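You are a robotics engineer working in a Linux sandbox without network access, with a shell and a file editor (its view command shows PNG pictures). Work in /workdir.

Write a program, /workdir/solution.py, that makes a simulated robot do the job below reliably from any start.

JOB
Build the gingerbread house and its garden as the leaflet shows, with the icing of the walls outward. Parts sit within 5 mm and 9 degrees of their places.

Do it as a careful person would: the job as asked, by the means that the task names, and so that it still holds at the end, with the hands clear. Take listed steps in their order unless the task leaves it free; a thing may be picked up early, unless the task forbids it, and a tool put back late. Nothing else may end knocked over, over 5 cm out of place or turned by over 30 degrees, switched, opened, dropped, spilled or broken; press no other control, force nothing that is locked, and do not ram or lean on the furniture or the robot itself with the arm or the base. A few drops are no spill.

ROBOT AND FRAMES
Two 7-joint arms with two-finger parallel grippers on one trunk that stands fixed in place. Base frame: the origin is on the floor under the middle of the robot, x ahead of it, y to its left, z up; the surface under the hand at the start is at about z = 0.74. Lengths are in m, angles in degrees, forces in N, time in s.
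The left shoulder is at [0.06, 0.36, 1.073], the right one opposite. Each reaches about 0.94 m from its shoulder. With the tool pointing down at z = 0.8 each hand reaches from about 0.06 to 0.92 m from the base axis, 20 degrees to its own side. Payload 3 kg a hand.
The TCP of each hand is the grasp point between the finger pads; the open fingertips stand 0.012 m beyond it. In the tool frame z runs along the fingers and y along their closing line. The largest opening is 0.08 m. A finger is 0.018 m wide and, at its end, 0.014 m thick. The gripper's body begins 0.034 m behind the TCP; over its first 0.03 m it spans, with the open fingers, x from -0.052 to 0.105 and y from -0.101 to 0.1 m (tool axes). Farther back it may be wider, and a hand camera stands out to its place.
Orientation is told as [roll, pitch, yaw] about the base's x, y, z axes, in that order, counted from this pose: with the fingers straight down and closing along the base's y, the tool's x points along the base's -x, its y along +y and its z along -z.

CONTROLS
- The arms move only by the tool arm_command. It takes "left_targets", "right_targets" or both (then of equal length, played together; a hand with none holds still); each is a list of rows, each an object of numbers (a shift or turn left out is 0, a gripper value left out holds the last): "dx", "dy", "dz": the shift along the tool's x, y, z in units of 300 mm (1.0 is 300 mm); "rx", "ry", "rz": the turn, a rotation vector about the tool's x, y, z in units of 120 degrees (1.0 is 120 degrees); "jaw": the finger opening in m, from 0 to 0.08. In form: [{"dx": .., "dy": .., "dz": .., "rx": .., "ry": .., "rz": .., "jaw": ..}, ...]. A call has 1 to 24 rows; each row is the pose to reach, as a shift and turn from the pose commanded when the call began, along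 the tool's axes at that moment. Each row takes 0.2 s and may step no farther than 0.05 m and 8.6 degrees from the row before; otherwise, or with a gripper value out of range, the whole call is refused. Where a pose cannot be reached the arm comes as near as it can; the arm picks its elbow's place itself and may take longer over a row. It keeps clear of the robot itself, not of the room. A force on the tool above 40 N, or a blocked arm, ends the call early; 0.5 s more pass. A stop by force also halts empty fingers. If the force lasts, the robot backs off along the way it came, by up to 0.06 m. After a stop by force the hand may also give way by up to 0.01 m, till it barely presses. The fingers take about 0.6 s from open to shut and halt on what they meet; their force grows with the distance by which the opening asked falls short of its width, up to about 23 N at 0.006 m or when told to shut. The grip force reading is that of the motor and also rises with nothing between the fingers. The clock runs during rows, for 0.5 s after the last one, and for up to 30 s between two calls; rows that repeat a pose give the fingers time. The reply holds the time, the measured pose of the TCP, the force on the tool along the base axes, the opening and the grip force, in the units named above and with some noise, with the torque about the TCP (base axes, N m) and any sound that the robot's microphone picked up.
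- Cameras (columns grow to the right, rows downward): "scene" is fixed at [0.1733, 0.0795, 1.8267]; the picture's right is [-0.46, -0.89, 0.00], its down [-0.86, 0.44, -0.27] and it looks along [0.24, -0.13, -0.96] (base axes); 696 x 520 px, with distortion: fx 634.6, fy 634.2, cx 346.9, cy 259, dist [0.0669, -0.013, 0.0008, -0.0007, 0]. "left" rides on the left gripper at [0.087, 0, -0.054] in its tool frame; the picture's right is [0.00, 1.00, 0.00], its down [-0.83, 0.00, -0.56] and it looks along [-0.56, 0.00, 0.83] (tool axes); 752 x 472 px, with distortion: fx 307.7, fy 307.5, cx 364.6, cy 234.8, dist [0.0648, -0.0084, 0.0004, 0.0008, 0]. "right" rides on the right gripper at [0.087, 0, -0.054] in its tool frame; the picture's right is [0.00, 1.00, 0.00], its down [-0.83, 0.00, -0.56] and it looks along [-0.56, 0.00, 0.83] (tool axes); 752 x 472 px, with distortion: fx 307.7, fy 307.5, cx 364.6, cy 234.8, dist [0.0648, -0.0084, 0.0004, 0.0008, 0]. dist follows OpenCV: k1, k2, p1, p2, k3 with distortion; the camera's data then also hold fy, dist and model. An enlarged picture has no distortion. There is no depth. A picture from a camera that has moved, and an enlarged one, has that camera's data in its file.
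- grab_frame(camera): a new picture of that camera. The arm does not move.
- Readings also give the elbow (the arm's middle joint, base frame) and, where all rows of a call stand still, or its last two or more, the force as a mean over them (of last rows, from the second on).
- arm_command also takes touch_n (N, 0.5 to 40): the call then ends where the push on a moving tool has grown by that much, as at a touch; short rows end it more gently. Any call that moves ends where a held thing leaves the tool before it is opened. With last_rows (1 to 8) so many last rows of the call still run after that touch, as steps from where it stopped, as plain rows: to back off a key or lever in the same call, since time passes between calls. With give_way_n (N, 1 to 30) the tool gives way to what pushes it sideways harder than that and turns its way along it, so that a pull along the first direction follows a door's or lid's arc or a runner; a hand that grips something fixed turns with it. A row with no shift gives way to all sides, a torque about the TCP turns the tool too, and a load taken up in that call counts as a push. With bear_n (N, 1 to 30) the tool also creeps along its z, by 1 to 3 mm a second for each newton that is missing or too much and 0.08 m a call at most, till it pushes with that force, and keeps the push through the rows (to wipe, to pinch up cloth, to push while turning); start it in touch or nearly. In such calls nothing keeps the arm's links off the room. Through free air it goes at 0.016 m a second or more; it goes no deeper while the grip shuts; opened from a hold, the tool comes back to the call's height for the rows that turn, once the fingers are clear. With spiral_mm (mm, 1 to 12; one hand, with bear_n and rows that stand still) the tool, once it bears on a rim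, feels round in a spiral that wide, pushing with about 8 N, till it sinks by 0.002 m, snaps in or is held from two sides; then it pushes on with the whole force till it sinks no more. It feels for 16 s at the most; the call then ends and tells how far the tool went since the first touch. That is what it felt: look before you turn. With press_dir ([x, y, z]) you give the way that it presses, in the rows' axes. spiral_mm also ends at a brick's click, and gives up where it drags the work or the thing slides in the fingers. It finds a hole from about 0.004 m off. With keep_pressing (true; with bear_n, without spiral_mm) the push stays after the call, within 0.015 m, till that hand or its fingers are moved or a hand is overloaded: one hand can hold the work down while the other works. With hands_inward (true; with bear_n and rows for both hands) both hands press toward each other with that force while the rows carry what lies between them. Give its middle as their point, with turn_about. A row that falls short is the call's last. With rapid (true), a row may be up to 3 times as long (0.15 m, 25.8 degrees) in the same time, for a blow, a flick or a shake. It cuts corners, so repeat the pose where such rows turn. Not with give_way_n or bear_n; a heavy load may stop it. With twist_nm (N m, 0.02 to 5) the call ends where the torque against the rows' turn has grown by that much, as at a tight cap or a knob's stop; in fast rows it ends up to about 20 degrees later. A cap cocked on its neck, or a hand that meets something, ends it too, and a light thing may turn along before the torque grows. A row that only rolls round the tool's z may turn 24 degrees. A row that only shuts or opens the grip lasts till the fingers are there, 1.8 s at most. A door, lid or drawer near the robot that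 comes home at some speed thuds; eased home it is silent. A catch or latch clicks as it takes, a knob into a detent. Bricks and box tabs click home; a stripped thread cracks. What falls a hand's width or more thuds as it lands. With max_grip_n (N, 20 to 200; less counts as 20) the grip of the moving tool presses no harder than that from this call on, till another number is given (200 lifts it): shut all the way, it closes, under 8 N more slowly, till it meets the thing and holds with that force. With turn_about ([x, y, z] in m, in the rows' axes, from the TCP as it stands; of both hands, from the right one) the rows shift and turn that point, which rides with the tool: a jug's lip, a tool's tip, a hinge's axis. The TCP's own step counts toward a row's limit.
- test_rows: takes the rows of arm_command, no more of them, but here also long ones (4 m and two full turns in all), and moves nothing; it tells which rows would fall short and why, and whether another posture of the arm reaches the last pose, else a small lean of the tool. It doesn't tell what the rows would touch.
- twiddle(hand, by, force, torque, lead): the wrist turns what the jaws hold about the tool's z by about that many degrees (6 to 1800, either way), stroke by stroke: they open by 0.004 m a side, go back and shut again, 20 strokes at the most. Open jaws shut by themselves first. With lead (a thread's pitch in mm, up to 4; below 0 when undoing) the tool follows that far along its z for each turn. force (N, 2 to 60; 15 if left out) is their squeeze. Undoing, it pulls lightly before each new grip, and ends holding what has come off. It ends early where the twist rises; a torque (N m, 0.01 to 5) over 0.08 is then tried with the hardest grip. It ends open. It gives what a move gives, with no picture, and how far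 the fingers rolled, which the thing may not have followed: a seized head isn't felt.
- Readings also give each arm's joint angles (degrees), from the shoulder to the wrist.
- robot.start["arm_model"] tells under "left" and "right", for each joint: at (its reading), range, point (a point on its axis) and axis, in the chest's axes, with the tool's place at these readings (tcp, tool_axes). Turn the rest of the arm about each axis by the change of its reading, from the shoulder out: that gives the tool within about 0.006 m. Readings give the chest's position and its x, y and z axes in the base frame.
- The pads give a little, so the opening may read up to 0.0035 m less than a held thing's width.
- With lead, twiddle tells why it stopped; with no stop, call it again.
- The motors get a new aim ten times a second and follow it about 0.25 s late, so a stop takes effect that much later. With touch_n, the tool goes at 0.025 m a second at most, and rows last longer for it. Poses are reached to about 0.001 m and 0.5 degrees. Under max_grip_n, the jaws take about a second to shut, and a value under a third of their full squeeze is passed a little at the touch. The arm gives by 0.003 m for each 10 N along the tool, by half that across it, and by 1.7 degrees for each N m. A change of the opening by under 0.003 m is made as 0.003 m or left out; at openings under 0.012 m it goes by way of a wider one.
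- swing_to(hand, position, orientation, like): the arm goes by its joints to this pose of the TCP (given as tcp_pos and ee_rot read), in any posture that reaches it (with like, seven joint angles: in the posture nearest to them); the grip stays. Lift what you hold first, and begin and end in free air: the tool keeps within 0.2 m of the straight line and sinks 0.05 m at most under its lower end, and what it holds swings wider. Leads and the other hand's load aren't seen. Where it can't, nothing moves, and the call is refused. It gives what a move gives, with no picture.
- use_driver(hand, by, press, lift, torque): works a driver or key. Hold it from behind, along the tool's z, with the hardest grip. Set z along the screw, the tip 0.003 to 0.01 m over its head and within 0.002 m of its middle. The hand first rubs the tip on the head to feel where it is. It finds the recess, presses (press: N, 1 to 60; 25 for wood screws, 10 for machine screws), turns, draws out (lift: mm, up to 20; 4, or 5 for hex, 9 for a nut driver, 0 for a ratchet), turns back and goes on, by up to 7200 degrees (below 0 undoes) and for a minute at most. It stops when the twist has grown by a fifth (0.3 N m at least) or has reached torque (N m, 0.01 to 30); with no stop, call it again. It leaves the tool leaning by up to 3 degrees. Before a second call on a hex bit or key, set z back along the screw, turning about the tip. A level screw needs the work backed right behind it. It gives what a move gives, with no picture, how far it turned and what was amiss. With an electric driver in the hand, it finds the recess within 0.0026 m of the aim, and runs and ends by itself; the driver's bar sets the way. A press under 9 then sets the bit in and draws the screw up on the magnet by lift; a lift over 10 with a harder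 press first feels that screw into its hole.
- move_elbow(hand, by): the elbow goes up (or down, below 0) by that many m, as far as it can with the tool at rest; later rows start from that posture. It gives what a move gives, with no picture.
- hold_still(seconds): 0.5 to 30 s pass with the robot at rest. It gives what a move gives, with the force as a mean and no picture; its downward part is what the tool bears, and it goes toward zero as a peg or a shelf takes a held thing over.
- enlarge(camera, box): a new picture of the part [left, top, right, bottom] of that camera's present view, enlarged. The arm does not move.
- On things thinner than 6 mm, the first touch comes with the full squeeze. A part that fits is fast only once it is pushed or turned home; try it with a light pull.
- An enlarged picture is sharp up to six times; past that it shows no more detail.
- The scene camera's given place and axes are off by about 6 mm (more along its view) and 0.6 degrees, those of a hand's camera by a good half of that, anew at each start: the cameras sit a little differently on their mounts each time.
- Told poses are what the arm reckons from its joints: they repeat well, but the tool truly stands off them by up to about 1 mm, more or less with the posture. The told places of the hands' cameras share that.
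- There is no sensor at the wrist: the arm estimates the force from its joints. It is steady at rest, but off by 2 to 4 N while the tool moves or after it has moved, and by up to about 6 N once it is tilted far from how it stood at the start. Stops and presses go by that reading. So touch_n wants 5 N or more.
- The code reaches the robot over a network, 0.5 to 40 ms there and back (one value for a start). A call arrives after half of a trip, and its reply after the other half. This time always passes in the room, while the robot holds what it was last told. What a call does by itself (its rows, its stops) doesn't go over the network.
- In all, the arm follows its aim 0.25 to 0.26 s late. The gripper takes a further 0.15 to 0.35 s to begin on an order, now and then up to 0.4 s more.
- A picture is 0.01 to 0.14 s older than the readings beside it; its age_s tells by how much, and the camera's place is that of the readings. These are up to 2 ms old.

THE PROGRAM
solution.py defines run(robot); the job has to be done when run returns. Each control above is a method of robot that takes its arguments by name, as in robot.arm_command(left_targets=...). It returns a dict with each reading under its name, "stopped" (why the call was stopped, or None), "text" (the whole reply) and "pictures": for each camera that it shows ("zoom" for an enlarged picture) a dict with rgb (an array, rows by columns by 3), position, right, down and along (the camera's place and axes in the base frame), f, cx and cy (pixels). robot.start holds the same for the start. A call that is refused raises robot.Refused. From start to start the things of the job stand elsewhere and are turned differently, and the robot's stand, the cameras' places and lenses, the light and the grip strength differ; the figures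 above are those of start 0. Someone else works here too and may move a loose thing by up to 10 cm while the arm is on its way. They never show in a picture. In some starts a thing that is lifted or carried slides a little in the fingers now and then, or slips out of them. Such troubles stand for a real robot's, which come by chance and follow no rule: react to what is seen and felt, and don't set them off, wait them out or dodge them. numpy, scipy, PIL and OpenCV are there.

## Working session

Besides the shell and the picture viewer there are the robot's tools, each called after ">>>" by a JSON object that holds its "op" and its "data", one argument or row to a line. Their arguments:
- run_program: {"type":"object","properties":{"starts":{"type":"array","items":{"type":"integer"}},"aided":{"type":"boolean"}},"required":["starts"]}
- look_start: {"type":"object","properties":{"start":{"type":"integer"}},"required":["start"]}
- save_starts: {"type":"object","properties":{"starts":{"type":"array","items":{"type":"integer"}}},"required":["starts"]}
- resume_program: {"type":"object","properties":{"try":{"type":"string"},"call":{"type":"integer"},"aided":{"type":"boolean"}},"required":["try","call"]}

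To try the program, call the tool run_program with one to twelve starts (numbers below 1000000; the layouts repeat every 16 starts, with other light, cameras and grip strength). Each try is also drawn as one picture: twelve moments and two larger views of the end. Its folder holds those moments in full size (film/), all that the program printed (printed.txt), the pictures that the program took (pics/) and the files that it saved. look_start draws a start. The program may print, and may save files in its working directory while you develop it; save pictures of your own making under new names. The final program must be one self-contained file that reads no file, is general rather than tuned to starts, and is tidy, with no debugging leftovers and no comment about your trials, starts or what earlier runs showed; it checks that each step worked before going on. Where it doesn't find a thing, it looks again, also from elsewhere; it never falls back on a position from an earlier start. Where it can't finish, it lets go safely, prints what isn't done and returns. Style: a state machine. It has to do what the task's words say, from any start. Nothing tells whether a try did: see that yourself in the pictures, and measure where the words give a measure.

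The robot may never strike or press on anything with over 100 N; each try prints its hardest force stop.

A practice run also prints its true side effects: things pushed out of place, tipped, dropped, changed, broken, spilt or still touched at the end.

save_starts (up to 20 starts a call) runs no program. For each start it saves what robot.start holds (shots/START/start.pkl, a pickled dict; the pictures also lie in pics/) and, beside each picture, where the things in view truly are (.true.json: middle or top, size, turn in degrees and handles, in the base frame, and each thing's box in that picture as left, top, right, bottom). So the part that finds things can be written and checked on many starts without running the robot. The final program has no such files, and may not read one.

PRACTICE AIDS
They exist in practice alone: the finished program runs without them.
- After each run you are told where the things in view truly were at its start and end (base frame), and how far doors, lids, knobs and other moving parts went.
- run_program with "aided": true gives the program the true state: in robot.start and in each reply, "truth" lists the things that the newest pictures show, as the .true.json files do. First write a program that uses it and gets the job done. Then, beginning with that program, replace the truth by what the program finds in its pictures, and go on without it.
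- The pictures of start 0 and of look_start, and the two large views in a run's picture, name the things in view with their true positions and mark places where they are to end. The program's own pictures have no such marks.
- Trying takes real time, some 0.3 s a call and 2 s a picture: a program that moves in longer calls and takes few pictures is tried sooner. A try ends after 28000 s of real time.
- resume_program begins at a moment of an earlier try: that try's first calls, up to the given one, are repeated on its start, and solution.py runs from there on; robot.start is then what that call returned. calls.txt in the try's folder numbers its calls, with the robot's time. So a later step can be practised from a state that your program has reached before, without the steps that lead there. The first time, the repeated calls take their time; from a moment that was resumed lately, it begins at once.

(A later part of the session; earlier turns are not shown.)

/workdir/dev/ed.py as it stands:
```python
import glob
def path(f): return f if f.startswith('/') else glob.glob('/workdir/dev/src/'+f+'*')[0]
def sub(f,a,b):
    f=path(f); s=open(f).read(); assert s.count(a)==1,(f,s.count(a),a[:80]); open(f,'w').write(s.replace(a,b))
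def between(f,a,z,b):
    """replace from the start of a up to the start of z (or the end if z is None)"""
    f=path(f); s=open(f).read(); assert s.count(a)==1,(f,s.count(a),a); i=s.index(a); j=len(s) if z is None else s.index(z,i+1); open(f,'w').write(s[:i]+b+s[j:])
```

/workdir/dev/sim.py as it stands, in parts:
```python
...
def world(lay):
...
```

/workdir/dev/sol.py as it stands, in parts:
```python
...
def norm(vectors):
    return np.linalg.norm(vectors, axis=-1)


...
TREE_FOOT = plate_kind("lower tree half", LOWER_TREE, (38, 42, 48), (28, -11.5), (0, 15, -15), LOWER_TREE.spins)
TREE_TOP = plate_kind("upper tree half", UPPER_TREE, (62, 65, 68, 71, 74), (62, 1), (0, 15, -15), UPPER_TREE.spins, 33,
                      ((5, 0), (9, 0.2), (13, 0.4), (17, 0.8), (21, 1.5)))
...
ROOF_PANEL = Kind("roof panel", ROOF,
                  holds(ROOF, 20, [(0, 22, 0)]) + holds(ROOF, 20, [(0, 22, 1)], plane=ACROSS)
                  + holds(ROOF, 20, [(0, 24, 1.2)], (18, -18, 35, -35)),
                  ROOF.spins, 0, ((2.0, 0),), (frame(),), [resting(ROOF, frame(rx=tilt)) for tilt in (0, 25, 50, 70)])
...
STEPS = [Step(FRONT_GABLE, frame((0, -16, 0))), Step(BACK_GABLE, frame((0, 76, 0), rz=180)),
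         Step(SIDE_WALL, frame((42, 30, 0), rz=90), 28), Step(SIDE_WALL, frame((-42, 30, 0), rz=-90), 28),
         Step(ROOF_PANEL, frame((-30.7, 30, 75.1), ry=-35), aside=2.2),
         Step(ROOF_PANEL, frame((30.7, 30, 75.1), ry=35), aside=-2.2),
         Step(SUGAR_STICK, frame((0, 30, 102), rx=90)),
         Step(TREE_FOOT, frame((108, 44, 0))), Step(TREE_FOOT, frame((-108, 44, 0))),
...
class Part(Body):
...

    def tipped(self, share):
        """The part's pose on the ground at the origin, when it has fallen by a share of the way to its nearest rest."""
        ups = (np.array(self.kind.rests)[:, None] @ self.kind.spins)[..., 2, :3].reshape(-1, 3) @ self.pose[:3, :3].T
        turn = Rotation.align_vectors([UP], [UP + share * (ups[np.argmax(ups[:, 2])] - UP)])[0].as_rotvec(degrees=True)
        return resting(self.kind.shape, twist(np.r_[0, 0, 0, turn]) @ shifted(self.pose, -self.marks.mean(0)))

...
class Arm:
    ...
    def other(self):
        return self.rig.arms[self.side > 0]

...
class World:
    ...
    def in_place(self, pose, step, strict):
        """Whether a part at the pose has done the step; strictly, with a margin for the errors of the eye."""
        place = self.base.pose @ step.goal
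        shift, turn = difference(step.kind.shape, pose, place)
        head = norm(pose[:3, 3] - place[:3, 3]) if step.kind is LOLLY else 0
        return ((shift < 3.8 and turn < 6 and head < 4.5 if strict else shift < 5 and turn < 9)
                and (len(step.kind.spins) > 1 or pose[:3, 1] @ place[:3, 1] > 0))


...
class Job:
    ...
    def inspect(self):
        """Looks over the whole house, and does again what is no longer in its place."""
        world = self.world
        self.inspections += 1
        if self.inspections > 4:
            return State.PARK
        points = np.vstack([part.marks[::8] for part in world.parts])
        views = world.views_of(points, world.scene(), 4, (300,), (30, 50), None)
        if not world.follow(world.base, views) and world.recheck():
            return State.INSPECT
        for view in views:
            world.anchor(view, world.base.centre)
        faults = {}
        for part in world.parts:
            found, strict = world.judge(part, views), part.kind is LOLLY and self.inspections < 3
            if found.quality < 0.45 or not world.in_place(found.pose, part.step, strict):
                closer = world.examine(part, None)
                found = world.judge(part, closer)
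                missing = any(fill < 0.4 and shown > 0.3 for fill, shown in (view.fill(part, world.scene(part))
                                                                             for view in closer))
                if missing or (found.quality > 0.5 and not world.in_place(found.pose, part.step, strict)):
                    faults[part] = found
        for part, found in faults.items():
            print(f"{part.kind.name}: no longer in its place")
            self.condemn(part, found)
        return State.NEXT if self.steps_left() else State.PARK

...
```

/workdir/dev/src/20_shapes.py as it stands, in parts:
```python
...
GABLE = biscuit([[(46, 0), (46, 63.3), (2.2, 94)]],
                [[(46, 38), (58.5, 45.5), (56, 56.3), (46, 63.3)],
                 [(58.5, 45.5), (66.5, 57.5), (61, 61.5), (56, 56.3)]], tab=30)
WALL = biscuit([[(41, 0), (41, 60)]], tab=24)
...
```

```bash
cd /workdir; grep -v "judge [A-KM-Z]\|judge LOWER\|anchor" runs/052_start118/log.txt | cut -c1-200; awk 'length>130' dev/src/*.py | wc -l;  awk 'length>120' dev/src/*.py | wc -l; cat dev/build.py
```

```text
-1 INSPECT call 0 clock 1392
   #0 follow BASE v[4, 7, 10, 14] q=0.95/0.96 s262 d=[-0.1 -0.6  0.4 -0.  -0.   0. ]
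   #37 slid STICK v[4, 7, 10, 14] q=0.34/0.46 s117 d=[ 0.6 -0.  -1.9  0.2  0.9 -0.1]
   #38 slid STICK v[4, 7, 10, 14] q=0.43/0.45 s150 d=[ 0.9 -0.3  7.4  0.   0.5 -0.1]
   #39 slid STICK v[4, 7, 10, 14] q=0.44/0.41 s156 d=[ 1.5 -0.1  1.2 -0.   0.4 -0.1]
   #40 slid STICK v[4, 7, 10, 14] q=0.50/0.36 s176 d=[ 0.6 -0.5  2.1 -0.1  0.6 -0.1]
   #41 slid STICK v[4, 7, 10, 14] q=0.53/0.56 s190 d=[ 1.4 -0.5  3.1 -0.   0.6 -0.1]
   #42 slid STICK v[4, 7, 10, 14] q=0.61/0.59 s220 d=[ 1.5 -0.4  6.8 -0.   0.6 -0.1]
   #43 slid STICK v[4, 7, 10, 14] q=0.68/0.58 s254 d=[ 1.1 -1.   6.9  0.   0.4 -0.2]
   #44 slid STICK v[4, 7, 10, 14] q=0.71/0.63 s260 d=[ 1.2 -0.9 -0.7  0.   0.4 -0.2]
   #45 slid STICK v[4, 7, 10, 14] q=0.66/0.56 s251 d=[ 1.7 -0.3 -1.3 -0.1  0.5 -0.1]
   #46 slid STICK v[4, 7, 10, 14] q=0.65/0.55 s255 d=[ 1.7 -0.3 -0.  -0.   0.3 -0.1]
   #47 slid STICK v[4, 7, 10, 14] q=0.59/0.55 s236 d=[ 1.7 -0.3 -2.3 -0.1  0.4 -0.1]
   #48 slid STICK v[4, 7, 10, 14] q=0.52/0.51 s217 d=[ 2.1 -0.1 -1.2 -0.2  0.4 -0.1]
   #49 slid STICK v[4, 7, 10, 14] q=0.49/0.45 s205 d=[ 2.1 -0.1 -4.1 -0.3  0.6 -0.1]
   #50 slid STICK v[4, 7, 10, 14] q=0.38/0.36 s164 d=[ 2.7  0.1  1.7 -0.3  0.7 -0.1]
   #51 slid STICK v[4, 7, 10, 14] q=0.39/0.30 s163 d=[ 2.1  0.1 -3.5 -0.3  0.3 -0.1]
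   #54 judge LOLLIPOP v[4, 7, 10, 14] q=0.91/1.00 s124 d=[ 3.7 -1.1  0.3  1.5  4.  -1. ]
   #55 judge LOLLIPOP v[4, 7, 10, 14] q=0.92/1.00 s124 d=[ 3.8 -1.2  0.3  1.8  4.8 -0.7]
   #58 judge LOLLIPOP v[30, 26] q=0.57/0.42 s35 d=[ 2.  -0.2  0.3  1.1  2.3  3.1]
   #59 judge LOLLIPOP v[30, 26] q=0.85/0.92 s49 d=[3.2 0.  0.5 3.3 4.3 1.8]
   NOTE side wall: no longer in its place
   NOTE lollipop: no longer in its place
   cpu 10.0
2 CHOOSE call 30 clock 1445
2 STUDY call 30 clock 1445
   #68 fit_part WALL v[35, 38] q=0.42/0.00 s14 d=[-0.4 -1.1 -0.1  0.  -0.   0.2]
2 PLAN call 38 clock 1459
   cpu 8.2
2 DRAG call 38 clock 1459
   SETBACK no grip would do for the side wall
2 RECOVER call 38 clock 1459
2 CHOOSE call 38 clock 1459
2 STUDY call 38 clock 1459
   #69 fit_part WALL v[41, 44] q=0.86/0.93 s54 d=[ 0.1 -1.3  0.2 -1.7  0.4 -0.1]
2 PLAN call 44 clock 1478
   cpu 7.8
2 DRAG call 44 clock 1478
   SETBACK no grip would do for the side wall
2 RECOVER call 44 clock 1478
2 CHOOSE call 44 clock 1478
2 STUDY call 44 clock 1478
   #70 fit_part WALL v[47, 50] q=0.89/0.91 s58 d=[ 1.  -0.2  0.5 -0.1  0.   0.5]
2 PLAN call 50 clock 1496
   cpu 8.0
2 DRAG call 50 clock 1496
   SETBACK no grip would do for the side wall
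2 RECOVER call 50 clock 1496
2 CHOOSE call 50 clock 1496
2 STUDY call 50 clock 1496
   #71 fit_part WALL v[53, 56] q=0.86/0.89 s62 d=[ 0.9  0.1  0.4 -0.4 -0.6  0.4]
2 PLAN call 56 clock 1515
11 CHOOSE call 56 clock 1515
11 STUDY call 56 clock 1515
   #72 fit_part LOLLIPOP v[61, 65] q=0.90/0.80 s56 d=[ 0.9 -1.2  0.  -1.7  0.9 -1.9]
11 PLAN call 65 clock 1533
   lollipop left cost 1.3 w 10 hold [   4.    0.    4.    0.    0. -180.] gap 7 tool [542.9 101.4 808.9   6.2   5.5 -90.6]
11 PICK call 65 clock 1533
   #73 approach LOLLIPOP v[69] q=0.97/0.97 s27 d=[-0.   0.3 -0.2 -0.1 -0.  -0.2]
11 STRAIGHTEN call 72 clock 1546
   #74 follow BASE v[74] q=0.85/0.85 s31 d=[ 0.9  2.  -1.  -0.  -0.   0.4]
11 RELEASE call 75 clock 1549
11 VERIFY call 79 clock 1554
   #76 follow BASE v[81] q=0.71/0.71 s47 d=[-0.9 -1.7  0.1 -0.  -0.   0.1]
   #78 judge LOLLIPOP v[81] q=0.64/0.64 s19 d=[ 0.8  2.6 -0.5 -2.3  0.9 -0.4]
   #79 judge LOLLIPOP v[81] q=0.97/0.97 s29 d=[ 4.2  2.4 -1.7 -2.4  5.3 -1.4]
   #82 judge LOLLIPOP v[89, 85, 81] q=0.69/1.00 s60 d=[ 3.7  2.4 -1.8 -3.1  3.9 -0.4]
   #83 judge LOLLIPOP v[89, 85, 81] q=0.90/1.00 s80 d=[ 5.3  2.3 -0.6 -3.3  7.  -0.6]
   SETBACK the part does not sit in its place
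11 RECOVER call 89 clock 1569
11 CHOOSE call 89 clock 1569
11 STUDY call 89 clock 1569
   #84 fit_part LOLLIPOP v[92, 96] q=0.89/0.81 s55 d=[ 0.1  1.7  0.7 -2.2  0.   0.3]
11 PLAN call 96 clock 1578
   lollipop left cost 1.3 w 10 hold [  -4.    0.    4.    0.    0. -180.] gap 7 tool [544.9 102.8 808.7   5.5  -7.  -90.9]
11 PICK call 96 clock 1578
   #85 approach LOLLIPOP v[100] q=0.89/0.89 s25 d=[ 0.1 -1.  -0.2  0.1 -0.1  0.6]
11 STRAIGHTEN call 103 clock 1590
   #86 follow BASE v[105] q=0.84/0.84 s19 d=[ 1.1  0.9 -0.4 -0.  -0.   1.1]
11 RELEASE call 106 clock 1593
11 VERIFY call 110 clock 1599
   #88 follow BASE v[112] q=0.69/0.69 s60 d=[-1.  -2.2 -0.7 -0.  -0.  -1.7]
   #90 judge LOLLIPOP v[112] q=0.71/0.71 s20 d=[-2.8 -0.1  1.1  0.  -3.   1.4]
   #91 judge LOLLIPOP v[112] q=0.92/0.92 s26 d=[-5.1 -0.2 -1.   0.2 -6.4  1.6]
   #94 judge LOLLIPOP v[120, 116, 112] q=0.78/0.89 s66 d=[-3.8 -0.2  0.3 -0.2 -4.1  1.9]
   #95 judge LOLLIPOP v[120, 116, 112] q=0.89/0.92 s78 d=[-4.2 -0.3  0.2 -0.1 -5.   1.9]
   placed [2.4 5.3] short 0
-1 INSPECT call 120 clock 1613
   #96 follow BASE v[123, 126, 129, 133] q=0.93/0.93 s356 d=[-0.7 -1.2  0.5 -0.  -0.   0.2]
   #133 slid STICK v[123, 126, 129, 133] q=0.37/0.53 s134 d=[-0.5 -0.2 -2.5  0.3  1.4 -0.1]
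   #134 slid STICK v[123, 126, 129, 133] q=0.45/0.40 s158 d=[-0.1 -0.4  6.4  0.3  0.8 -0.1]
   #135 slid STICK v[123, 126, 129, 133] q=0.44/0.46 s162 d=[ 0.5 -0.1  0.6  0.2  1.3 -0.1]
   #136 slid STICK v[123, 126, 129, 133] q=0.49/0.37 s174 d=[ 0.  -0.4  1.9  0.1  0.7 -0.1]
   #137 slid STICK v[123, 126, 129, 133] q=0.53/0.49 s194 d=[ 0.6 -0.5  2.5  0.2  0.7 -0.1]
   #138 slid STICK v[123, 126, 129, 133] q=0.60/0.63 s220 d=[ 0.9 -0.4  6.6  0.1  0.7 -0.1]
   #139 slid STICK v[123, 126, 129, 133] q=0.73/0.54 s273 d=[ 0.4 -0.7  6.7  0.1  0.6 -0.1]
   #140 slid STICK v[123, 126, 129, 133] q=0.75/0.59 s287 d=[ 0.7 -0.8 -1.1  0.1  0.5 -0.1]
   #141 slid STICK v[123, 126, 129, 133] q=0.67/0.55 s261 d=[ 1.3 -0.4 -1.1  0.1  0.6 -0.1]
   #142 slid STICK v[123, 126, 129, 133] q=0.63/0.53 s255 d=[ 1.4 -0.3  0.   0.1  0.6 -0.1]
   #143 slid STICK v[123, 126, 129, 133] q=0.59/0.53 s245 d=[ 1.4 -0.4 -2.6 -0.1  0.7 -0.1]
   #144 slid STICK v[123, 126, 129, 133] q=0.53/0.52 s230 d=[ 1.8 -0.4 -2.5  0.   0.5 -0.1]
   #145 slid STICK v[123, 126, 129, 133] q=0.48/0.43 s205 d=[ 2.1 -0.3 -3.8 -0.1  0.7 -0.1]
   #146 slid STICK v[123, 126, 129, 133] q=0.43/0.37 s182 d=[ 2.1 -0.3 -3.3 -0.1  0.5 -0.1]
   #147 slid STICK v[123, 126, 129, 133] q=0.39/0.31 s164 d=[ 2.1  0.  -3.9 -0.3  0.6 -0.1]
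   #150 judge LOLLIPOP v[123, 126, 129, 133] q=0.92/1.00 s126 d=[-0.5  0.1  0.2 -0.4 -0.5 -0.9]
   #151 judge LOLLIPOP v[123, 126, 129, 133] q=0.91/1.00 s126 d=[-0.5  0.1  0.2 -0.5 -0.7 -0.8]
   #154 judge LOLLIPOP v[149, 145] q=0.87/0.98 s51 d=[-0.1 -0.5  0.4  0.1 -0.1  0.3]
   #155 judge LOLLIPOP v[149, 145] q=0.85/0.95 s51 d=[-0.  -0.5  0.5 -0.1 -0.   0.2]
   cpu 8.5
-1 PARK call 149 clock 1663
3
62
"""build.py [dev|final] [extra.py ...] -> /workdir/solution.py (dev appends debug.py); always writes dev/sol.py (for offline use)"""
import sys,glob,os
here=os.path.dirname(os.path.abspath(__file__))
text=''.join(open(f).read() for f in sorted(glob.glob(here+'/src/*.py')))
open(here+'/sol.py','w').write(text)
mode=sys.argv[1] if len(sys.argv)>1 else None
if mode=='dev': text+='\n\n'+open(here+'/debug.py').read()
for f in sys.argv[2:]: text+='\n\n'+open(f).read()
if mode: open(here+'/../solution.py','w').write(text)
```

```bash
cd /workdir; grep "WALL\|anchor" runs/052_start118/log.txt | head -24 | cut -c1-200; grep -c "no longer" runs/04[3-7]_*/log.txt | grep -v ":0"; grep -h "no longer" runs/04[3-7]_*/log.txt | sort | uniq -c; cd dev; cat show.py | head -40
```

```text
   #1 anchor BASE v[4] q=0.94/0.94 s87 d=[ 1.1 -0.8  0.1  0.   0.   0. ]
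   #2 anchor BASE v[7] q=0.97/0.97 s43 d=[ 0.5 -0.1  0.2 -0.  -0.  -0.1]
   #3 anchor BASE v[10] q=0.93/0.93 s56 d=[ 1.2 -0.1  0.4 -0.  -0.   0. ]
   #4 anchor BASE v[14] q=0.97/0.97 s98 d=[-0.3 -0.8  0.5 -0.  -0.   0. ]
   #13 judge WALL v[4, 7, 10, 14] q=0.00/0.00 s0 d=[ 0.  0.  0.  0. -0. -0.]
   #14 judge WALL v[4, 7, 10, 14] q=0.00/0.00 s0 d=[ 0.  0.  0.  0. -0. -0.]
   #15 anchor BASE v[19] q=0.82/0.82 s98 d=[ 2.2  0.3 -0.4 -0.  -0.  -0.2]
   #16 anchor BASE v[22] q=0.76/0.88 s61 d=[ 1.3 -0.  -0.5  0.   0.   0. ]
   #17 judge WALL v[22, 19] q=0.54/0.56 s35 d=[-0.1 -0.5 -0.2 -0.2  0.2  0.1]
   #18 judge WALL v[22, 19] q=0.66/0.83 s37 d=[-5.9  0.  -1.   3.8  3.3 -1.5]
   #19 judge WALL v[4, 7, 10, 14] q=0.93/0.93 s43 d=[ 0.1 -1.1 -0.5 -0.4 -0.4  0.2]
   #20 judge WALL v[4, 7, 10, 14] q=0.97/0.98 s42 d=[ 2.7 -2.3  0.3 -1.7 -5.2 -2.7]
   #56 anchor BASE v[26] q=0.93/0.93 s32 d=[ 0.6 -0.7  0.9 -0.  -0.   0.1]
   #57 anchor BASE v[30] q=0.50/0.83 s42 d=[ 0.8 -0.7 -0.4 -0.   0.  -0.1]
   #68 fit_part WALL v[35, 38] q=0.42/0.00 s14 d=[-0.4 -1.1 -0.1  0.  -0.   0.2]
   #69 fit_part WALL v[41, 44] q=0.86/0.93 s54 d=[ 0.1 -1.3  0.2 -1.7  0.4 -0.1]
   #70 fit_part WALL v[47, 50] q=0.89/0.91 s58 d=[ 1.  -0.2  0.5 -0.1  0.   0.5]
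   #71 fit_part WALL v[53, 56] q=0.86/0.89 s62 d=[ 0.9  0.1  0.4 -0.4 -0.6  0.4]
   #75 anchor BASE v[74] q=0.86/0.86 s31 d=[-0.1 -0.1 -1.  -0.   0.  -0. ]
   #77 anchor BASE v[81] q=0.68/0.68 s41 d=[-0.5 -1.5 -0.1 -0.  -0.   0. ]
   #80 anchor BASE v[85] q=0.57/0.87 s40 d=[-0.2 -2.2 -0.2 -0.   0.  -0.3]
   #81 anchor BASE v[89] q=0.76/0.76 s45 d=[-0.6 -2.5  1.3  0.  -0.  -0.1]
   #87 anchor BASE v[105] q=0.90/0.90 s34 d=[ 0.2  0.5 -0.7 -0.  -0.  -0. ]
   #89 anchor BASE v[112] q=0.94/0.94 s36 d=[-0.1 -0.3 -0.4 -0.  -0.   0.2]
runs/044_start44/log.txt:3
runs/044_start51/log.txt:1
runs/044_start52/log.txt:2
runs/044_start59/log.txt:1
runs/047_start126/log.txt:1
runs/047_start128/log.txt:1
      1    NOTE candy cane: no longer in its place
      1    NOTE front gable: no longer in its place
      5    NOTE lollipop: no longer in its place
      1    NOTE side wall: no longer in its place
      1    NOTE sugar stick: no longer in its place
"""show.py RUN idx idx ... : overlays of recorded fits -> pics/a.png ; 'f' prefix = full picture"""
from off import *
import glob,sol
def load(run):
    d=glob.glob(f'/workdir/runs/*{run}')[-1]; return d,pickle.load(open(d+'/rec.pkl','rb'))
def unpack(L): return [Body(getattr(sol,n),p) for n,p in L]
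def views(d,r):
    out=[]
    for v in r['views']:
        calls=[l.split() for l in open(d+'/calls.txt') if l[0].isdigit()]
        k=[int(l[0]) for l in calls if l[3] in('grab_frame','enlarge')].index(v['n'])
        f=sorted((g for g in glob.glob(d+'/pics/*.png') if '/000_' not in g),key=lambda g:int(os.path.basename(g).split('_')[0]))[k]
        p=dict(rgb=cv2.imread(f)[...,::-1],f=v['focus'][0],fy=v['focus'][1],cx=v['middle'][0]+.5,cy=v['middle'][1]+.5,dist=v['lens'])
        out.append(View(p,v['pose'],unpack(v['hands']),v['gain'])); out[-1].n=v['n']
    return out
if __name__=='__main__':
    ims=[];full=False
    for a in sys.argv[1:]:
        if 'start' in a: d,R=load(a); continue
        full=a[0]=='f'; k=int(a.lstrip('f')); r=R['rec'][k]; sh=getattr(sol,r['name']); b=Body(sh.squashed(*r['sq']) if r.get('sq') else sh,r['pose']); sc=unpack(r['scene'])
        for v in views(d,r):
            im=draw(v,[b]+sc,[b]+sc) if full else draw(v,[b],sc,crop=b,size=380)
            ims.append(label(im,f"#{k} {r['who']} {r['name']} v{v.n} q{r['q']:.2f}"))
    grid(ims,2 if full else min(4,len(ims)))
```

```bash
cd /workdir/dev; cat > e.py <<'EOF'
from ed import *
sub('70','''        for part in world.parts:
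            found, strict =''','''        for part in (part for step in STEPS[::-1] for part in world.parts if part.step is step):
            if any(part.bears(other) for other in world.parts if other not in faults):
                continue
            found, strict =''')
sub('70','''        """Looks over the whole house, and does again what is no longer in its place."""''','''        """Looks over the whole house from the top down, and does again what is no longer in its place.

        A part cannot have moved while one that rests on it is still in its place.
        """''')
sub('40','''    def tipped(self, share):''','''    def bears(self, other):
        """Whether another part rests on this one in the finished house."""
        load = TREE_TOP if self.kind is TREE_FOOT else ROOF_PANEL if self.shape in (GABLE, WALL) else None
        return other.kind is load and norm((other.centre - self.centre)[:2]) < 64

    def tipped(self, share):''')
sub('65','head < 4.5','head < 4.8')
EOF
python e.py; sed -n 1,134p src/20_shapes.py; cat src/35_search.py
```

```text
# --------------------------------------------------------------------------------------- shapes

GINGER, WOOD, RED, GREEN, YELLOW, WHITE, DARK = (1 << bit for bit in range(7))
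STRIPED = RED | WHITE

Rim = namedtuple("Rim", "point tangent outward faces colour")


class Shape:
    """A solid made of convex pieces, each a cloud of corners with a colour, and of dark holes in its top.

    It looks the same after each of spins equal turns about its z.
    """

    def __init__(self, pieces, holes=(), spins=1, spacing=2.5, rim_above=-np.inf):
        self.pieces = [np.asarray(corners, float) for corners, _ in pieces]
        self.colours = np.array([colour for _, colour in pieces])
        self.corners = np.vstack(self.pieces)
        self.centre = (self.corners.min(0) + self.corners.max(0)) / 2
        self.radius = norm(self.corners - self.centre).max()
        self.holes = holes
        self.spins = np.array([frame(rz=360 * k / spins) for k in range(spins)])
        self.hulls = [ConvexHull(corners) for corners in self.pieces]
        self.planes = [np.unique(hull.equations.round(5), axis=0) for hull in self.hulls]
        samples = [sample for hull, colour in zip(self.hulls, self.colours)
                   for sample in self._edges(hull, colour, spacing) if sample[0][2] > rim_above]
        samples += [sample for hole in holes for sample in self._hole(hole)]
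        self.rim = Rim(*(np.array(column) for column in zip(*samples)))
        self.core, self.core_colour = self._core()

    @staticmethod
    def _edges(hull, colour, spacing):
        for face, (corners, neighbours) in enumerate(zip(hull.simplices, hull.neighbors)):
            for opposite, other in enumerate(neighbours):
                normals = hull.equations[[face, other], :3]
                if other > face and normals[0] @ normals[1] < 0.9999:
                    a, b = hull.points[np.delete(corners, opposite)]
                    for point in along(a, b, spacing):
                        yield point, unit(b - a), normals.sum(0), normals, colour

    @staticmethod
    def _hole(outline):
        for a, b in zip(outline, np.roll(outline, -1, 0)):
            outward = np.cross(unit(b - a), UP)
            for point in along(a, b, 3.0):
                yield point, unit(b - a), outward, (UP - 1.5 * outward, -UP), DARK

    def _core(self):
        """Points spread through the solid, with their colours."""
        random = np.random.default_rng(0)
        share = np.array([hull.area for hull in self.hulls])
        points, colours = [], []
        for corners, planes, colour, count in zip(self.pieces, self.planes, self.colours, 80 * share / share.sum()):
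            cloud = random.uniform(corners.min(0), corners.max(0), (2000, 3))
            cloud = cloud[(cloud @ planes[:, :3].T + planes[:, 3]).max(1) < -1.0]
            gap = norm(cloud - cloud.mean(0))
            for _ in range(max(int(count), 6)):
                points.append(cloud[np.argmax(gap)])
                colours.append(colour)
                gap = np.minimum(gap, norm(cloud - points[-1]))
        return np.array(points), np.array(colours)

    def squashed(self, axis, ratio):
        """The shape as it is when pressed to a share of its width along an axis."""
        return Shape([(corners + (ratio - 1) * np.outer((corners - self.centre) @ axis, axis), colour)
                      for corners, colour in zip(self.pieces, self.colours)], spins=len(self.spins))

    @cached_property
    def skin(self):
        """The corners, and points along the edges and over the faces."""
        faces = [along(start, end, 5.0) for hull in self.hulls for a, b, c in hull.points[hull.simplices]
                 for start, end in zip(np.linspace(a, b, 24), np.linspace(a, c, 24))]
        return np.vstack([thinned(self.corners, 2.0), thinned(self.rim.point, 3.5), thinned(np.vstack(faces), 8.0)])


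class Body:
    """A shape at a pose."""

    def __init__(self, shape, pose=None):
        self.shape, self.pose = shape, pose

    @property
    def centre(self):
        return moved(self.pose, self.shape.centre)


def difference(shape, pose, other):
    """How far the shape's middle is shifted between two poses, and the least angle by which it is turned."""
    shift = norm(moved(pose, shape.centre) - moved(other, shape.centre))
    if len(shape.spins) > 2:
        turn = angle(pose[:3, 2], other[:3, 2])
        return shift, min(turn, 180 - turn) if shape is STICK else turn
    return shift, min(norm(offset(pose @ spin, other)[3:]) for spin in shape.spins)


def along(a, b, spacing):
    count = max(1, int(round(norm(b - a) / spacing)))
    return a + (np.arange(count)[:, None] + 0.5) / count * (b - a)


def thinned(points, spacing):
    return points[np.unique(np.round(points / spacing), axis=0, return_index=True)[1]]


def box(xs, ys, zs):
    return np.array(list(itertools.product(xs, ys, zs)), float)


def turned(profile, sides=20):
    """The corners of a solid of revolution about z, from (radius, height) pairs."""
    turns = np.arange(sides) * 2 * np.pi / sides
    return np.array([(r * np.cos(a), r * np.sin(a), z) for r, z in profile for a in turns])


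def rod(a, b, radius):
    axis = unit(np.subtract(b, a))
    side = unit(np.cross(axis, (0.0, 1.0, 0.0)))
    ring = turned([(radius, 0)], 12) @ np.array([side, np.cross(axis, side), axis])
    return np.vstack([ring + a, ring + b])


def slab(half_x, half_y, radius, bottom, top=0.0):
    ring = turned([(radius, bottom), (radius, top)], 16) @ frame(rz=11.25)[:3, :3]
    return ring + np.sign(ring) * (half_x - radius, half_y - radius, 0)


def biscuit(middles, sides=(), tab=None):
    """A plate in the xz plane, from the right halves of its middle pieces and from its pieces on the right."""
    outlines = [[(sign * x, z) for x, z in half for sign in (1, -1)] for half in middles]
    outlines += [[(sign * x, z) for x, z in side] for side in sides for sign in (1, -1)]
    pieces = [[(x, y, z) for x, z in outline for y in (-4, 4)] for outline in outlines]
    if tab:


def ground(points, slabs, table):
    """The height of the table, or of the slab on it, under each point."""
    height = np.full(points.shape[:-1], table)
    for body in slabs:
        local = moved(inverse(body.pose), points)
        height[(np.abs(local[..., :2]) < body.shape.pieces[0][:, :2].max(0)).all(-1)] = body.pose[2, 3]
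    return height


class Search:
    """Looks for a loose thing in views of a scene, by where some of its colours agree in all of the views."""

    TURNS = twist(np.c_[np.zeros((8000, 3)), Rotation.random(8000, 0).as_rotvec(degrees=True)])

    def __init__(self, kind, colours, views, scene, floor):
        self.shape, self.views, self.scene, self.floor = kind.shape, views, scene, floor
        self.random, self.mark = np.random.default_rng(0), colours[0]
        self.marked = self.shape.core[self.shape.core_colour == self.mark]
        self.maps = {colour: [self.unexplained(view, colour) for view in views] for colour in colours}
        self.anchor = frame(-self.marked.mean(0))
        self.rests = np.array([frame(rz=yaw) @ rest for rest in kind.rests for yaw in range(0, 360, 10)]) @ inverse(self.anchor)
        self.rests[:, :2, 3] = 0
        self.halo = self.round_plate() if self.mark == GINGER else None

    def round_plate(self):
        """Points a little outside the edge of a plate, in its plane."""
        low, high = self.marked.min(0), self.marked.max(0)
        thin = np.argmin(high - low) == np.arange(3)
        points = np.where(thin, (low + high) / 2, self.random.uniform(low - 12, high + 12, (2000, 3)))
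        gaps = np.min([(points @ planes[:, :3].T + planes[:, 3]).max(1) for planes in self.shape.planes], 0)
        return thinned(points[(gaps > 5) & (gaps < 8)], 12)

    def unexplained(self, view, colour):
        """The view's map of a colour with stripes and icing closed, and with 0 where known things may have that colour."""
        colour = RED if colour == STRIPED else colour
        image = view.map(colour)
        if self.mark == STRIPED or colour == GINGER:
            width = int(view.focus[0] / (45 if colour == GINGER else 30)) | 1
            image = cv2.morphologyEx(image, cv2.MORPH_CLOSE, cv2.getStructuringElement(cv2.MORPH_ELLIPSE, (width, width)))
        if colour == GINGER:
            image = np.where(ndimage.binary_fill_holes(image > 0), np.maximum(image, view.map(RED | YELLOW | WHITE)), image)
        return image * ~view.cover(self.scene, colour | GINGER * (colour in (RED, GREEN)))

    def seeds(self, area, count):
        """Points in the area, a pair of corners, where something of the thing's colour seems to be."""
        step, size = 4.0, norm(self.marked - self.marked.mean(0)).max()
        xs, ys, zs = (np.arange(low, high, step) for low, high in zip(*area))
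        points = np.stack(np.meshgrid(zs, ys, xs, indexing="ij")[::-1], -1)
        votes = sum(np.maximum(view.sample(image, points.reshape(-1, len(xs), 3))[0], -0.5)
                    for view, image in zip(self.views, self.maps[self.mark])).reshape(points.shape[:3])
        votes = ndimage.gaussian_filter(np.maximum(votes - 0.8, 0) * (points[..., 2] > self.floor(points[0])),
                                        min(size / 3, 9) / step)
        seeds = []
        while len(seeds) < count and votes.max() > 0.03:
            seeds.append(points.reshape(-1, 3)[np.argmax(votes)])
            votes[norm(points - seeds[-1]) < min(1.3 * size, 30)] = 0
        return seeds

    def agreement(self, poses, weights):
        """For each pose of the thing's middle: how well it would lie within its colours, and above the ground."""
        def seen(colour, points, worths):
            return sum(weight * np.interp(view.sample(image, points)[0], (-1, 0, 1), worths)
                       for view, image, weight in zip(self.views, self.maps[colour], weights) if weight) / weights.sum()

        total, flat = 0.0, poses.reshape(-1, 4, 4) @ self.anchor
        for colour in self.maps:
            points = moved(flat, self.shape.core[self.shape.core_colour == colour])
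            sunk = ramp(self.floor(points) - points[..., 2], 0, 8)
            total += (seen(colour, points, (-1.7, 0.55, 1)) - 2.5 * sunk).mean(1) / len(self.maps)
        if self.halo is not None:
            total += seen(GINGER, moved(flat, self.halo), (0.1, 0, -0.6)).mean(1)
        return total.reshape(poses.shape[:-2])

    def distinct(self, poses, count, turn):
        """The numbers of the first of the poses that differ from each other."""
        kept = []
        for k, pose in enumerate(poses):
            if len(kept) < count and all(norm(np.divide(difference(self.shape, pose, poses[j]), (12, turn))) > 1 for j in kept):
                kept.append(k)
        return kept

    def climb(self, poses, weights, resting):
        """From some of the best of these poses, climbs to better agreement; a resting thing only slides and spins."""
        poses = poses[np.argsort(-self.agreement(poses, weights))[:100]]
        poses = poses[self.distinct(poses @ self.anchor, 4 if resting or self.shape.radius < 20 else 20, 30)]
        upright = np.abs(poses[:, 2, :3])
        spreads = np.r_[np.ptp(self.marked, axis=0) / 9 + 2, 11, 11, 11] * np.where(resting, np.c_[1 - upright, upright], 1)
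        for _ in range(12):
            steps = self.random.normal(size=(len(poses), 90, 6)) * spreads[:, None]
            best = np.argsort(-self.agreement(poses[:, None] @ twist(steps.reshape(-1, 6)).reshape(-1, 90, 4, 4), weights))
            steps = np.take_along_axis(steps, best[:, :12, None], 1)
            poses, spreads = poses @ twist(steps.mean(1)), 0.4 * spreads + 0.6 * np.sqrt((steps ** 2).mean(1))
        return zip(self.agreement(poses, weights) + 0.08 * resting, poses @ self.anchor)

    def guesses(self, seed):
        """Some different poses near the seed that agree well with the views, each after its score."""
        weights = np.array([view.sees(seed + box((-5, 5), (-5, 5), (3,)), self.scene, 8).mean() for view in self.views])
        if np.count_nonzero(weights) < 2:
            return []
        spots = self.random.choice(self.marked, len(self.TURNS)) - self.marked.mean(0)
        return [*self.climb(frame(seed) @ self.TURNS @ twist(np.c_[-0.7 * spots, 0 * spots]), weights, False),
                *self.climb(frame((*seed[:2], self.floor(seed[None])[0])) @ self.rests, weights, True)]

    def fits(self, seeds):
        """The fits of the shape near the seeds that reach into nothing else, the best first."""
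        guesses = sorted((guess for seed in seeds for guess in self.guesses(seed)), key=lambda guess: -guess[0])
        guesses = [guess for guess in guesses if guess[0] > max(0, guesses[0][0] - 0.5)]
        fits = [(guesses[k][0], fit(Body(self.shape, guesses[k][1]), self.views, self.scene, reaches=(6, 4, 2.5, 1.5)))
                for k in self.distinct([pose for _, pose in guesses], 14, 18)]
        return [found for _, found in sorted(fits, key=lambda pair: -pair[1].quality - 0.5 * pair[0])
                if sunk_share(self.scene, moved(found.pose, self.shape.core)) < 0.25]
```

```bash
cd /workdir/dev; cat src/30_vision.py
```

```text
# --------------------------------------------------------------------------------------- vision

def likeness(rgb, white=None):
    """How much each pixel looks like each of the seven colours, from 0 to 1.

    Unless it is told how bright white is, white is judged against the rest of its row.
    """
    hue, sat, val = np.moveaxis(cv2.cvtColor(rgb / np.float32(255), cv2.COLOR_RGB2HSV), -1, 0)
    dull = 0.33 if white else np.clip(0.75 * sat.max(-1, keepdims=True), 0.33, 0.45)
    white = white or np.maximum(rgb.min(-1).max(-1, keepdims=True), 110)
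    hue = (hue + 60) % 360 - 60
    lit = ramp(val, 0.04, 0.1)
    pale = rgb.min(-1) / white
    past_red = ramp(hue - np.minimum(5 + 14 * val, 12), -2.5, 2.5)
    past_ginger = ramp(hue - 15 * sat - 12 * val, 7.5, 13)
    past_wood = ramp(hue + 30 * sat, 56, 62) * ramp(hue + 15 * sat, 42, 47)
    past_yellow = ramp(hue, 65, 85)
    return np.stack([past_red * (1 - past_ginger) * ramp(sat, 0.3, 0.5) * lit,
                     past_ginger * (1 - past_wood) * ramp(sat, 0.2, 0.32) * ramp(val, 0.08, 0.2),
                     (1 - past_red) * ramp(hue, -25, -15) * ramp(sat, 0.22, 0.42) * ramp(val, 0.08, 0.18),
                     past_yellow * ramp(hue, 185, 165) * ramp(sat, 0.15, 0.3) * lit,
                     past_wood * (1 - past_yellow) * ramp(sat, 0.25, 0.4) * ramp(val, 0.09, 0.17),
                     ramp(pale, 0.42, 0.68) * ramp(sat, dull, dull - 0.13),
                     ramp(pale, 0.62, 0.36)], -1).astype(np.float32)


def channels(colour):
    """The seven flags of a colour, or of each of several."""
    return (np.asarray(colour)[..., None] >> np.arange(7) & 1).astype(np.float32)


def in_glare(body, colour, behind):
    """The colours, with that of wood added to ginger on a body that faces the light, unless wood lies behind."""
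    faces_up = abs(body.pose[2, np.argmin(np.ptp(body.shape.corners, axis=0))]) > 0.6
    return colour | WOOD * (faces_up & (colour == GINGER) & (behind != WOOD))


def cast(origin, rays, bodies):
    """For each ray: how far it gets, which of the bodies it meets (-1 for none) and the colour there."""
    reach, which, colour = np.full(len(rays), np.inf), np.full(len(rays), -1), np.zeros(len(rays), int)
    for index, body in enumerate(bodies):
        near = np.flatnonzero(norm(np.cross(rays, body.centre - origin)) < body.shape.radius)
        if not near.size:
            continue
        start, ways = moved(inverse(body.pose), origin), rays[near] @ body.pose[:3, :3]
        for planes, paint in zip(body.shape.planes, body.shape.colours):
            enter, leave = crossing(planes, start, ways)
            hit = (enter < leave) & (enter > 10) & (enter < reach[near])
            reach[near[hit]], which[near[hit]], colour[near[hit]] = enter[hit], index, paint
    return reach, which, colour


def crossing(planes, starts, ways):
    """Where lines enter and leave a convex piece."""
    slope = ways @ planes[:, :3].T + 1e-9
    reach = -(starts @ planes[:, :3].T + planes[:, 3]) / slope
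    return np.where(slope < 0, reach, -np.inf).max(-1), np.where(slope > 0, reach, np.inf).min(-1)


Edges = namedtuple("Edges", "point seen normal pixel expected")


class Camera:
    """A camera at a pose, with the lens told in one of its pictures and the hands that may stand in its view."""

    def __init__(self, picture, pose, hands):
        self.pose, self.hands = pose, hands
        self.focus = np.array([picture["f"], picture.get("fy", picture["f"])])
        self.middle = np.array([picture["cx"], picture["cy"]]) - 0.5
        self.lens = np.array(picture.get("dist", np.zeros(5)))[:4]
        self.size = np.array(picture["rgb"].shape[1::-1])

    @property
    def origin(self):
        return self.pose[:3, 3]

    def project(self, points):
        """The pixels of points, and whether they lie in the picture."""
        local = moved(inverse(self.pose), points).astype(np.float32)
        depth = np.maximum(local[..., 2], 1)
        x, y = np.clip(local[..., 0] / depth, -1.6, 1.6), np.clip(local[..., 1] / depth, -1.6, 1.6)
        k1, k2, p1, p2 = self.lens.astype(np.float32)
        rr = x * x + y * y
        swell = 1 + rr * (k1 + k2 * rr)
        u = (x * swell + 2 * p1 * x * y + p2 * (rr + 2 * x * x)) * self.focus[0] + self.middle[0]
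        v = (y * swell + 2 * p2 * x * y + p1 * (rr + 2 * y * y)) * self.focus[1] + self.middle[1]
        inside = (u > 0) & (v > 0) & (u < self.size[0] - 1) & (v < self.size[1] - 1) & (local[..., 2] > 10)
        return np.stack([u, v], -1).astype(np.float32), inside

    def sees(self, points, scene, margin=2.0):
        """Whether each point lies in the picture with nothing before it."""
        reach = cast(self.origin, unit(points - self.origin), scene + self.hands)[0]
        return self.project(points)[1] & (reach > norm(points - self.origin) - margin)

    def outline(self, body, scene):
        """The samples of the body's rim that stand out against what lies behind them."""
        rim, turn = body.shape.rim, body.pose[:3, :3]
        facing = np.einsum("sfk,sk->sf", rim.faces, moved(inverse(body.pose), self.origin) - rim.point) > 0
        index = np.flatnonzero(facing[:, 0] != facing[:, 1])
        points, tangents = moved(body.pose, rim.point[index]), rim.tangent[index] @ turn.T
        normals = unit(np.cross(tangents, points - self.origin))
        normals *= np.sign((normals * (rim.outward[index] @ turn.T)).sum(1))[:, None]
        depth = norm(points - self.origin)
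        aside = np.maximum(0.8, 1.5 * depth / self.focus[0])[:, None] * normals
        reach, which, behind = (values.reshape(2, -1) for values in cast(
            self.origin, unit(np.vstack([points - aside, points + aside]) - self.origin), [body] + scene + self.hands))
        colour = rim.colour[index] & ~behind[1]
        good = ((which[0] == 0) & (reach[1] > depth - 4) & (colour > 0) & self.project(points)[1]
                & (np.abs((tangents * unit(points - self.origin)).sum(1)) < 0.94))
        weight, colour = np.where(colour == rim.colour[index], 1, 0.5), in_glare(body, colour, behind[1])
        return index[good], points[good], tangents[good], normals[good], colour[good], weight[good]

    def information(self, body, scene, point):
        """What a picture would tell about the body's shift and turn at a point, as the inverse of a covariance."""
        index, points, _, normals, _, weight = self.outline(body, scene)
        slopes = np.c_[normals, np.radians(np.cross(points - point, normals))]
        return slopes.T * weight @ slopes * min(0.3, 20 / max(len(index), 1)) / 0.5 ** 2


class View(Camera):
    """A camera with its picture."""

    def __init__(self, picture, pose, hands, gain):
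        super().__init__(picture, pose, hands)
        self.rgb = cv2.GaussianBlur(picture["rgb"].astype(np.float32), (0, 0), 0.6) * np.float32(gain)
        self.maps = {}

    def sample(self, image, points):
        """The image at a two-dimensional array of points, and whether each lies in it."""
        pixels, inside = self.project(points)
        return cv2.remap(image, pixels, None, cv2.INTER_LINEAR), inside

    def tint(self, points):
        """The colour cast at points that should be white."""
        rgb, inside = self.sample(self.rgb, points[None])
        white = np.median(rgb[inside], 0)
        return white / white.mean()

    def cover(self, bodies, colour=-1):
        """The pixels that the bodies, or their pieces of one colour, take up."""
        mask = np.zeros(self.rgb.shape[:2], np.uint8)
        for body in bodies:
            for corners in itertools.compress(body.shape.pieces, body.shape.colours & colour):
                pixels, inside = self.project(moved(body.pose, np.linspace(corners, corners.mean(0), 3).reshape(-1, 3)))
                if inside.any():
                    cv2.fillConvexPoly(mask, cv2.convexHull(np.int32(pixels + 0.5)), 1)
        return cv2.dilate(mask, np.ones((5, 5))) > 0

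    def map(self, colour):
        """A picture of 1 where the colour is, -1 where it is not and 0 where the robot hides the view."""
        if colour not in self.maps:
            ours = np.minimum(likeness(self.rgb, 200.0) @ channels(colour), 1)
            self.maps[colour] = np.float32((2 * ours - 1) * ~self.cover(self.hands))
        return self.maps[colour]

    def edges(self, body, scene, reach):
        """Looks across the body's outline, as far as reach, for the steps where its colour ends."""
        index, points, tangents, normals, colour, weight = self.outline(body, scene)
        if len(index) < 4:
            return None
        pixel = np.median(norm(points - self.origin)) / self.focus[0]
        step = max(0.7 * pixel, reach / 12)
        across = np.arange(-int(reach / step) - 6, int(reach / step) + 7) * step
        rgb, inside = self.sample(self.rgb, points[:, None] + across[:, None] * normals[:, None])
        ours = np.minimum((likeness(rgb) * channels(colour)[:, None]).sum(-1), 1)
        ours = ndimage.grey_closing(ours, size=(1, int(3 / step) | 1))
        drop = ndimage.correlate1d(ours, np.array([1, 1, 1, 0, -1, -1, -1]) / 3)[:, 5:-5]
        rows = np.arange(len(index))[:, None]
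        best = np.argmax(drop * (1 - 0.35 * (across[5:-5] / (reach + step)) ** 2), 1)[:, None]
        window = rgb[rows, best + np.arange(11)]
        change = unit(window[:, 1:4].mean(1) - window[:, 7:10].mean(1))
        slope = np.einsum("stk,sk->st", window[:, :-2] - window[:, 2:], change)
        peak = 2 + np.argmax(slope[:, 2:7], 1)[:, None]
        before, at, after = slope[rows, peak + (-1, 0, 1)].T
        fine = np.clip(0.5 * (before - after) / np.minimum(before - 2 * at + after, -1e-3), -1, 1)
        shift = across[(best + peak + 1)[:, 0]] + fine * step
        found = (drop[rows, best][:, 0] > 0.3) & inside[rows, best + 5][:, 0]
        seen = (points + shift[:, None] * normals)[found]
        return Edges(body.shape.rim.point[index[found]], seen, unit(np.cross(tangents[found], seen - self.origin)),
                     pixel, weight.sum())

    def fill(self, body, scene):
        """The share of the body's visible area that has its colour, and the share of the body that is visible.

        In glare, yellow looks like wood too; so does ginger, which is allowed for unless wood lies behind.
        """
        points = moved(body.pose, body.shape.core)
        rays = unit(points - self.origin)
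        _, which, colour = cast(self.origin, rays, [body] + scene + self.hands)
        trays = [other for other in scene if other.shape.colours[0] == WOOD]
        colour |= WOOD * ((colour == YELLOW) | (colour == GINGER) & (cast(self.origin, rays, trays)[1] < 0))
        rgb, inside = self.sample(self.rgb, points[None])
        shown = inside[0] & (which == 0)
        ours = np.minimum((likeness(rgb, 170.0)[0] * channels(colour)).sum(-1), 1)
        return ours[shown].sum() / max(shown.sum(), 1), shown.mean()

    def streaks(self, lines, scene):
        """For each row of points: how much it runs along something white and thin that stands out a little."""
        pixels = self.focus[0] / norm(lines.mean((0, 1)) - self.origin)
        disc = cv2.getStructuringElement(cv2.MORPH_ELLIPSE, (int(7 * pixels) | 1,) * 2)
        grey = np.log(self.rgb.mean(-1) + 20)
        fine = cv2.morphologyEx(grey, cv2.MORPH_CLOSE, disc) - cv2.morphologyEx(grey, cv2.MORPH_OPEN, disc)
        strength = np.sqrt(np.clip(self.sample(cv2.blur(fine, (int(2 * pixels) | 1,) * 2), lines)[0], 0, 0.2))
        shown = self.sees(lines.reshape(-1, 3), scene).reshape(strength.shape)
        return (strength * shown * (2 + self.sample(self.map(WHITE), lines)[0])).mean(1)

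    def icing(self, wall, scene):
        """Evidence that the -y face of a wall is the iced one; below zero where it is seen to be plain."""
        points = moved(wall.pose, WALL_FACE)
        squarely = ramp(angle(self.origin - wall.centre, -wall.pose[:3, 1]), 78, 60)
        blue = self.sample(self.rgb, points[None])[0][0, self.sees(points, scene), 2]
        return squarely * (blue.size and ((blue > 1.8 * np.median(blue) + 6).sum() - 0.025 * blue.size))


Fit = namedtuple("Fit", "pose quality last support covariance")
FREE = (10, 10, 10, 20, 20, 20)
SLIDING = (10, 10, 0.01, 0.02, 0.02, 5)


def fit(body, views, scene, spread=FREE, reaches=(5, 3, 2, 1.5), axes=None):
    """Moves the body's outline onto the edges in the views.

    spread is how far it may shift along and turn about the given axes (else its own).  The result's quality,
    from 0 to 1, tells how well all views agree with it, and last the same for the last view alone.
    """
    axes = shifted(body.pose, body.centre - body.pose[:3, 3]) if axes is None else axes
    start, count = inverse(axes) @ body.pose, len(views)
    prior = np.r_[spread, np.repeat([0.7] * (count - 1) + [0.15], 3)] ** -2.0
    state, information = np.zeros(6 + 3 * count), np.diag(prior)

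    def as_seen(k):
        return Body(body.shape, axes @ shifted(twist(state[:6]), state[6 + 3 * k:9 + 3 * k]) @ start)

    def misses(k, edges):
        points = moved(as_seen(k).pose, edges.point)
        return points, ((points - edges.seen) * edges.normal).sum(1)

    found = {}
    for reach in reaches:
        found = {k: edges for k, view in enumerate(views) if (edges := view.edges(as_seen(k), scene, reach))}
        for tolerance in np.array([0.6, 0.35, 0.2, 0.2]) * reach:
            information, pull = np.diag(prior), -prior * state
            for k, edges in found.items():
                points, miss = misses(k, edges)
                normals = edges.normal @ axes[:3, :3]
                slopes = np.zeros((len(miss), len(state)))
                slopes[:, :3] = slopes[:, 6 + 3 * k:9 + 3 * k] = normals
                slopes[:, 3:6] = np.radians(np.cross(moved(inverse(axes), points) - state[:3], normals))
                weight = 1 / (1 + (miss / max(tolerance, 0.6 * edges.pixel)) ** 2) ** 1.5
                weight *= min(1, 60 / edges.expected) / (0.15 + 0.4 * edges.pixel) ** 2
                information += slopes.T * weight @ slopes
                pull -= slopes.T * weight @ miss
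            state += np.linalg.solve(information, pull)
    scores = np.zeros((count, 3))
    for k, edges in found.items():
        support = ramp(np.abs(misses(k, edges)[1]) / (0.3 + 0.7 * edges.pixel), 2, 1).sum()
        fill, shown = views[k].fill(as_seen(k), scene)
        scores[k] = *np.multiply((min(support / edges.expected, 1), support), ramp(fill, 0.1, 0.75)), shown
    quality = scores[:, 0] @ scores[:, 2] / max(scores[:, 2].sum(), 0.25)
    return Fit(axes @ twist(state[:6]) @ start, quality, scores[-1, 0], scores[:, 1].sum(), inverse(information)[:6, :6])


def fit_either(body, views, scene, tight, loose, margin, axes=None):
    """The fit within the tight spread, unless one within the loose spread is better by the margin."""
    near = fit(body, views, scene, tight, (2.5, 1.5), axes)
    far = fit(body, views, scene, loose, (8, 5, 3, 2, 1.5), axes)
    return far if far.quality > near.quality + margin else near


def plan_view(views, colour, xs, ys, z):
    """What the views show of a colour on a level, as an array over (y, x) from -1 to 1; 0 where none sees it."""
    points = np.stack(np.broadcast_arrays(xs[None, :], ys[:, None], z), -1)
    values = np.array([view.sample(view.map(colour), points)[0] for view in views])
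    return np.float32(values.sum(0) / np.maximum((values != 0).sum(0), 1))


def match_template(views, colour, z, template, area, step, yaws, count=1):
    """The best places and turns, as (score, pose), of a template on a level: a function of x and y to weights."""
    xs, ys = np.arange(*area[0], step), np.arange(*area[1], step)
    top = plan_view(views, colour, xs, ys, z)
    x, y = np.meshgrid(*[np.arange(-int(230 / step), int(230 / step) + 1) * step] * 2)
    best, turn = np.full(top.shape, -1, np.float32), np.zeros(top.shape)
    for yaw in yaws:
        cos, sin = np.cos(np.radians(yaw)), np.sin(np.radians(yaw))
        weights = np.float32(template(cos * x + sin * y, cos * y - sin * x))
        score = cv2.filter2D(top, -1, weights / np.abs(weights).sum(), borderType=cv2.BORDER_CONSTANT)
        turn[score > best] = yaw
        best = np.maximum(best, score)
    peaks = []
    for _ in range(count):
        row, column = np.unravel_index(np.argmax(best), best.shape)
        peaks.append((best[row, column], frame((xs[column], ys[row], z), rz=turn[row, column])))
        best[np.hypot(xs - xs[column], ys[:, None] - ys[row]) < 200] = -1
    return peaks


def slab_template(shape):
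    """Weights for the top of a slab: for its face, against a band round it and against its holes."""
    def weights(x, y):
        beyond = np.maximum(np.abs(x) - shape.corners[:, 0].max(), np.abs(y) - shape.corners[:, 1].max())
        result = np.select([beyond < -20, beyond < 0, beyond < 16], [0.25, 1.0, -1.0])
        for hole in shape.holes:
            (x0, y0, _), (x1, y1, _) = hole.min(0), hole.max(0)
            result[(x > x0) & (x < x1) & (y > y0) & (y < y1)] = -4
        return result
    return weights


def leaflet_template(x, y):
    """Weights for the foot of a leaflet that leans toward +y."""
    return np.select([(np.abs(x) < 205) & (y > 0) & (y < 30), (np.abs(x) < 228) & (y > -22) & (y < 8)], [1.0, -1.0])


def calibrate(shots, base):
    """The errors of the cameras' mounts, the offsets of the arms and the pose of the base.

    Each shot is (arm number, pose of the camera as told, fit of the base in its picture).
    """
    jitter = np.diag([0.35, 0.35, 0.35, 0.06, 0.06, 0.06]) ** 2
    whiten = [np.linalg.cholesky(np.linalg.inv(2 * found.covariance + jitter)).T for _, _, found in shots]
    spread = np.array([4, 4, 5, 0.6, 0.6, 0.6] * 2 + [1.0] * 6 + [50, 50, 1.0, 20])

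    def unpack(x):
        return twist(x[:12].reshape(2, 6)), x[12:18].reshape(2, 3), base @ frame(x[18:21], rz=x[21])

    def errors(x):
        mounts, shifts, pose = unpack(x)
        misses = [weight @ offset(found.pose, told @ inverse(shifted(told @ mounts[arm], shifts[arm])) @ pose)
                  for (arm, told, found), weight in zip(shots, whiten)]
        return np.concatenate(misses + [x / spread])

    return unpack(least_squares(errors, np.zeros(22), loss="soft_l1", f_scale=2.0).x)
```

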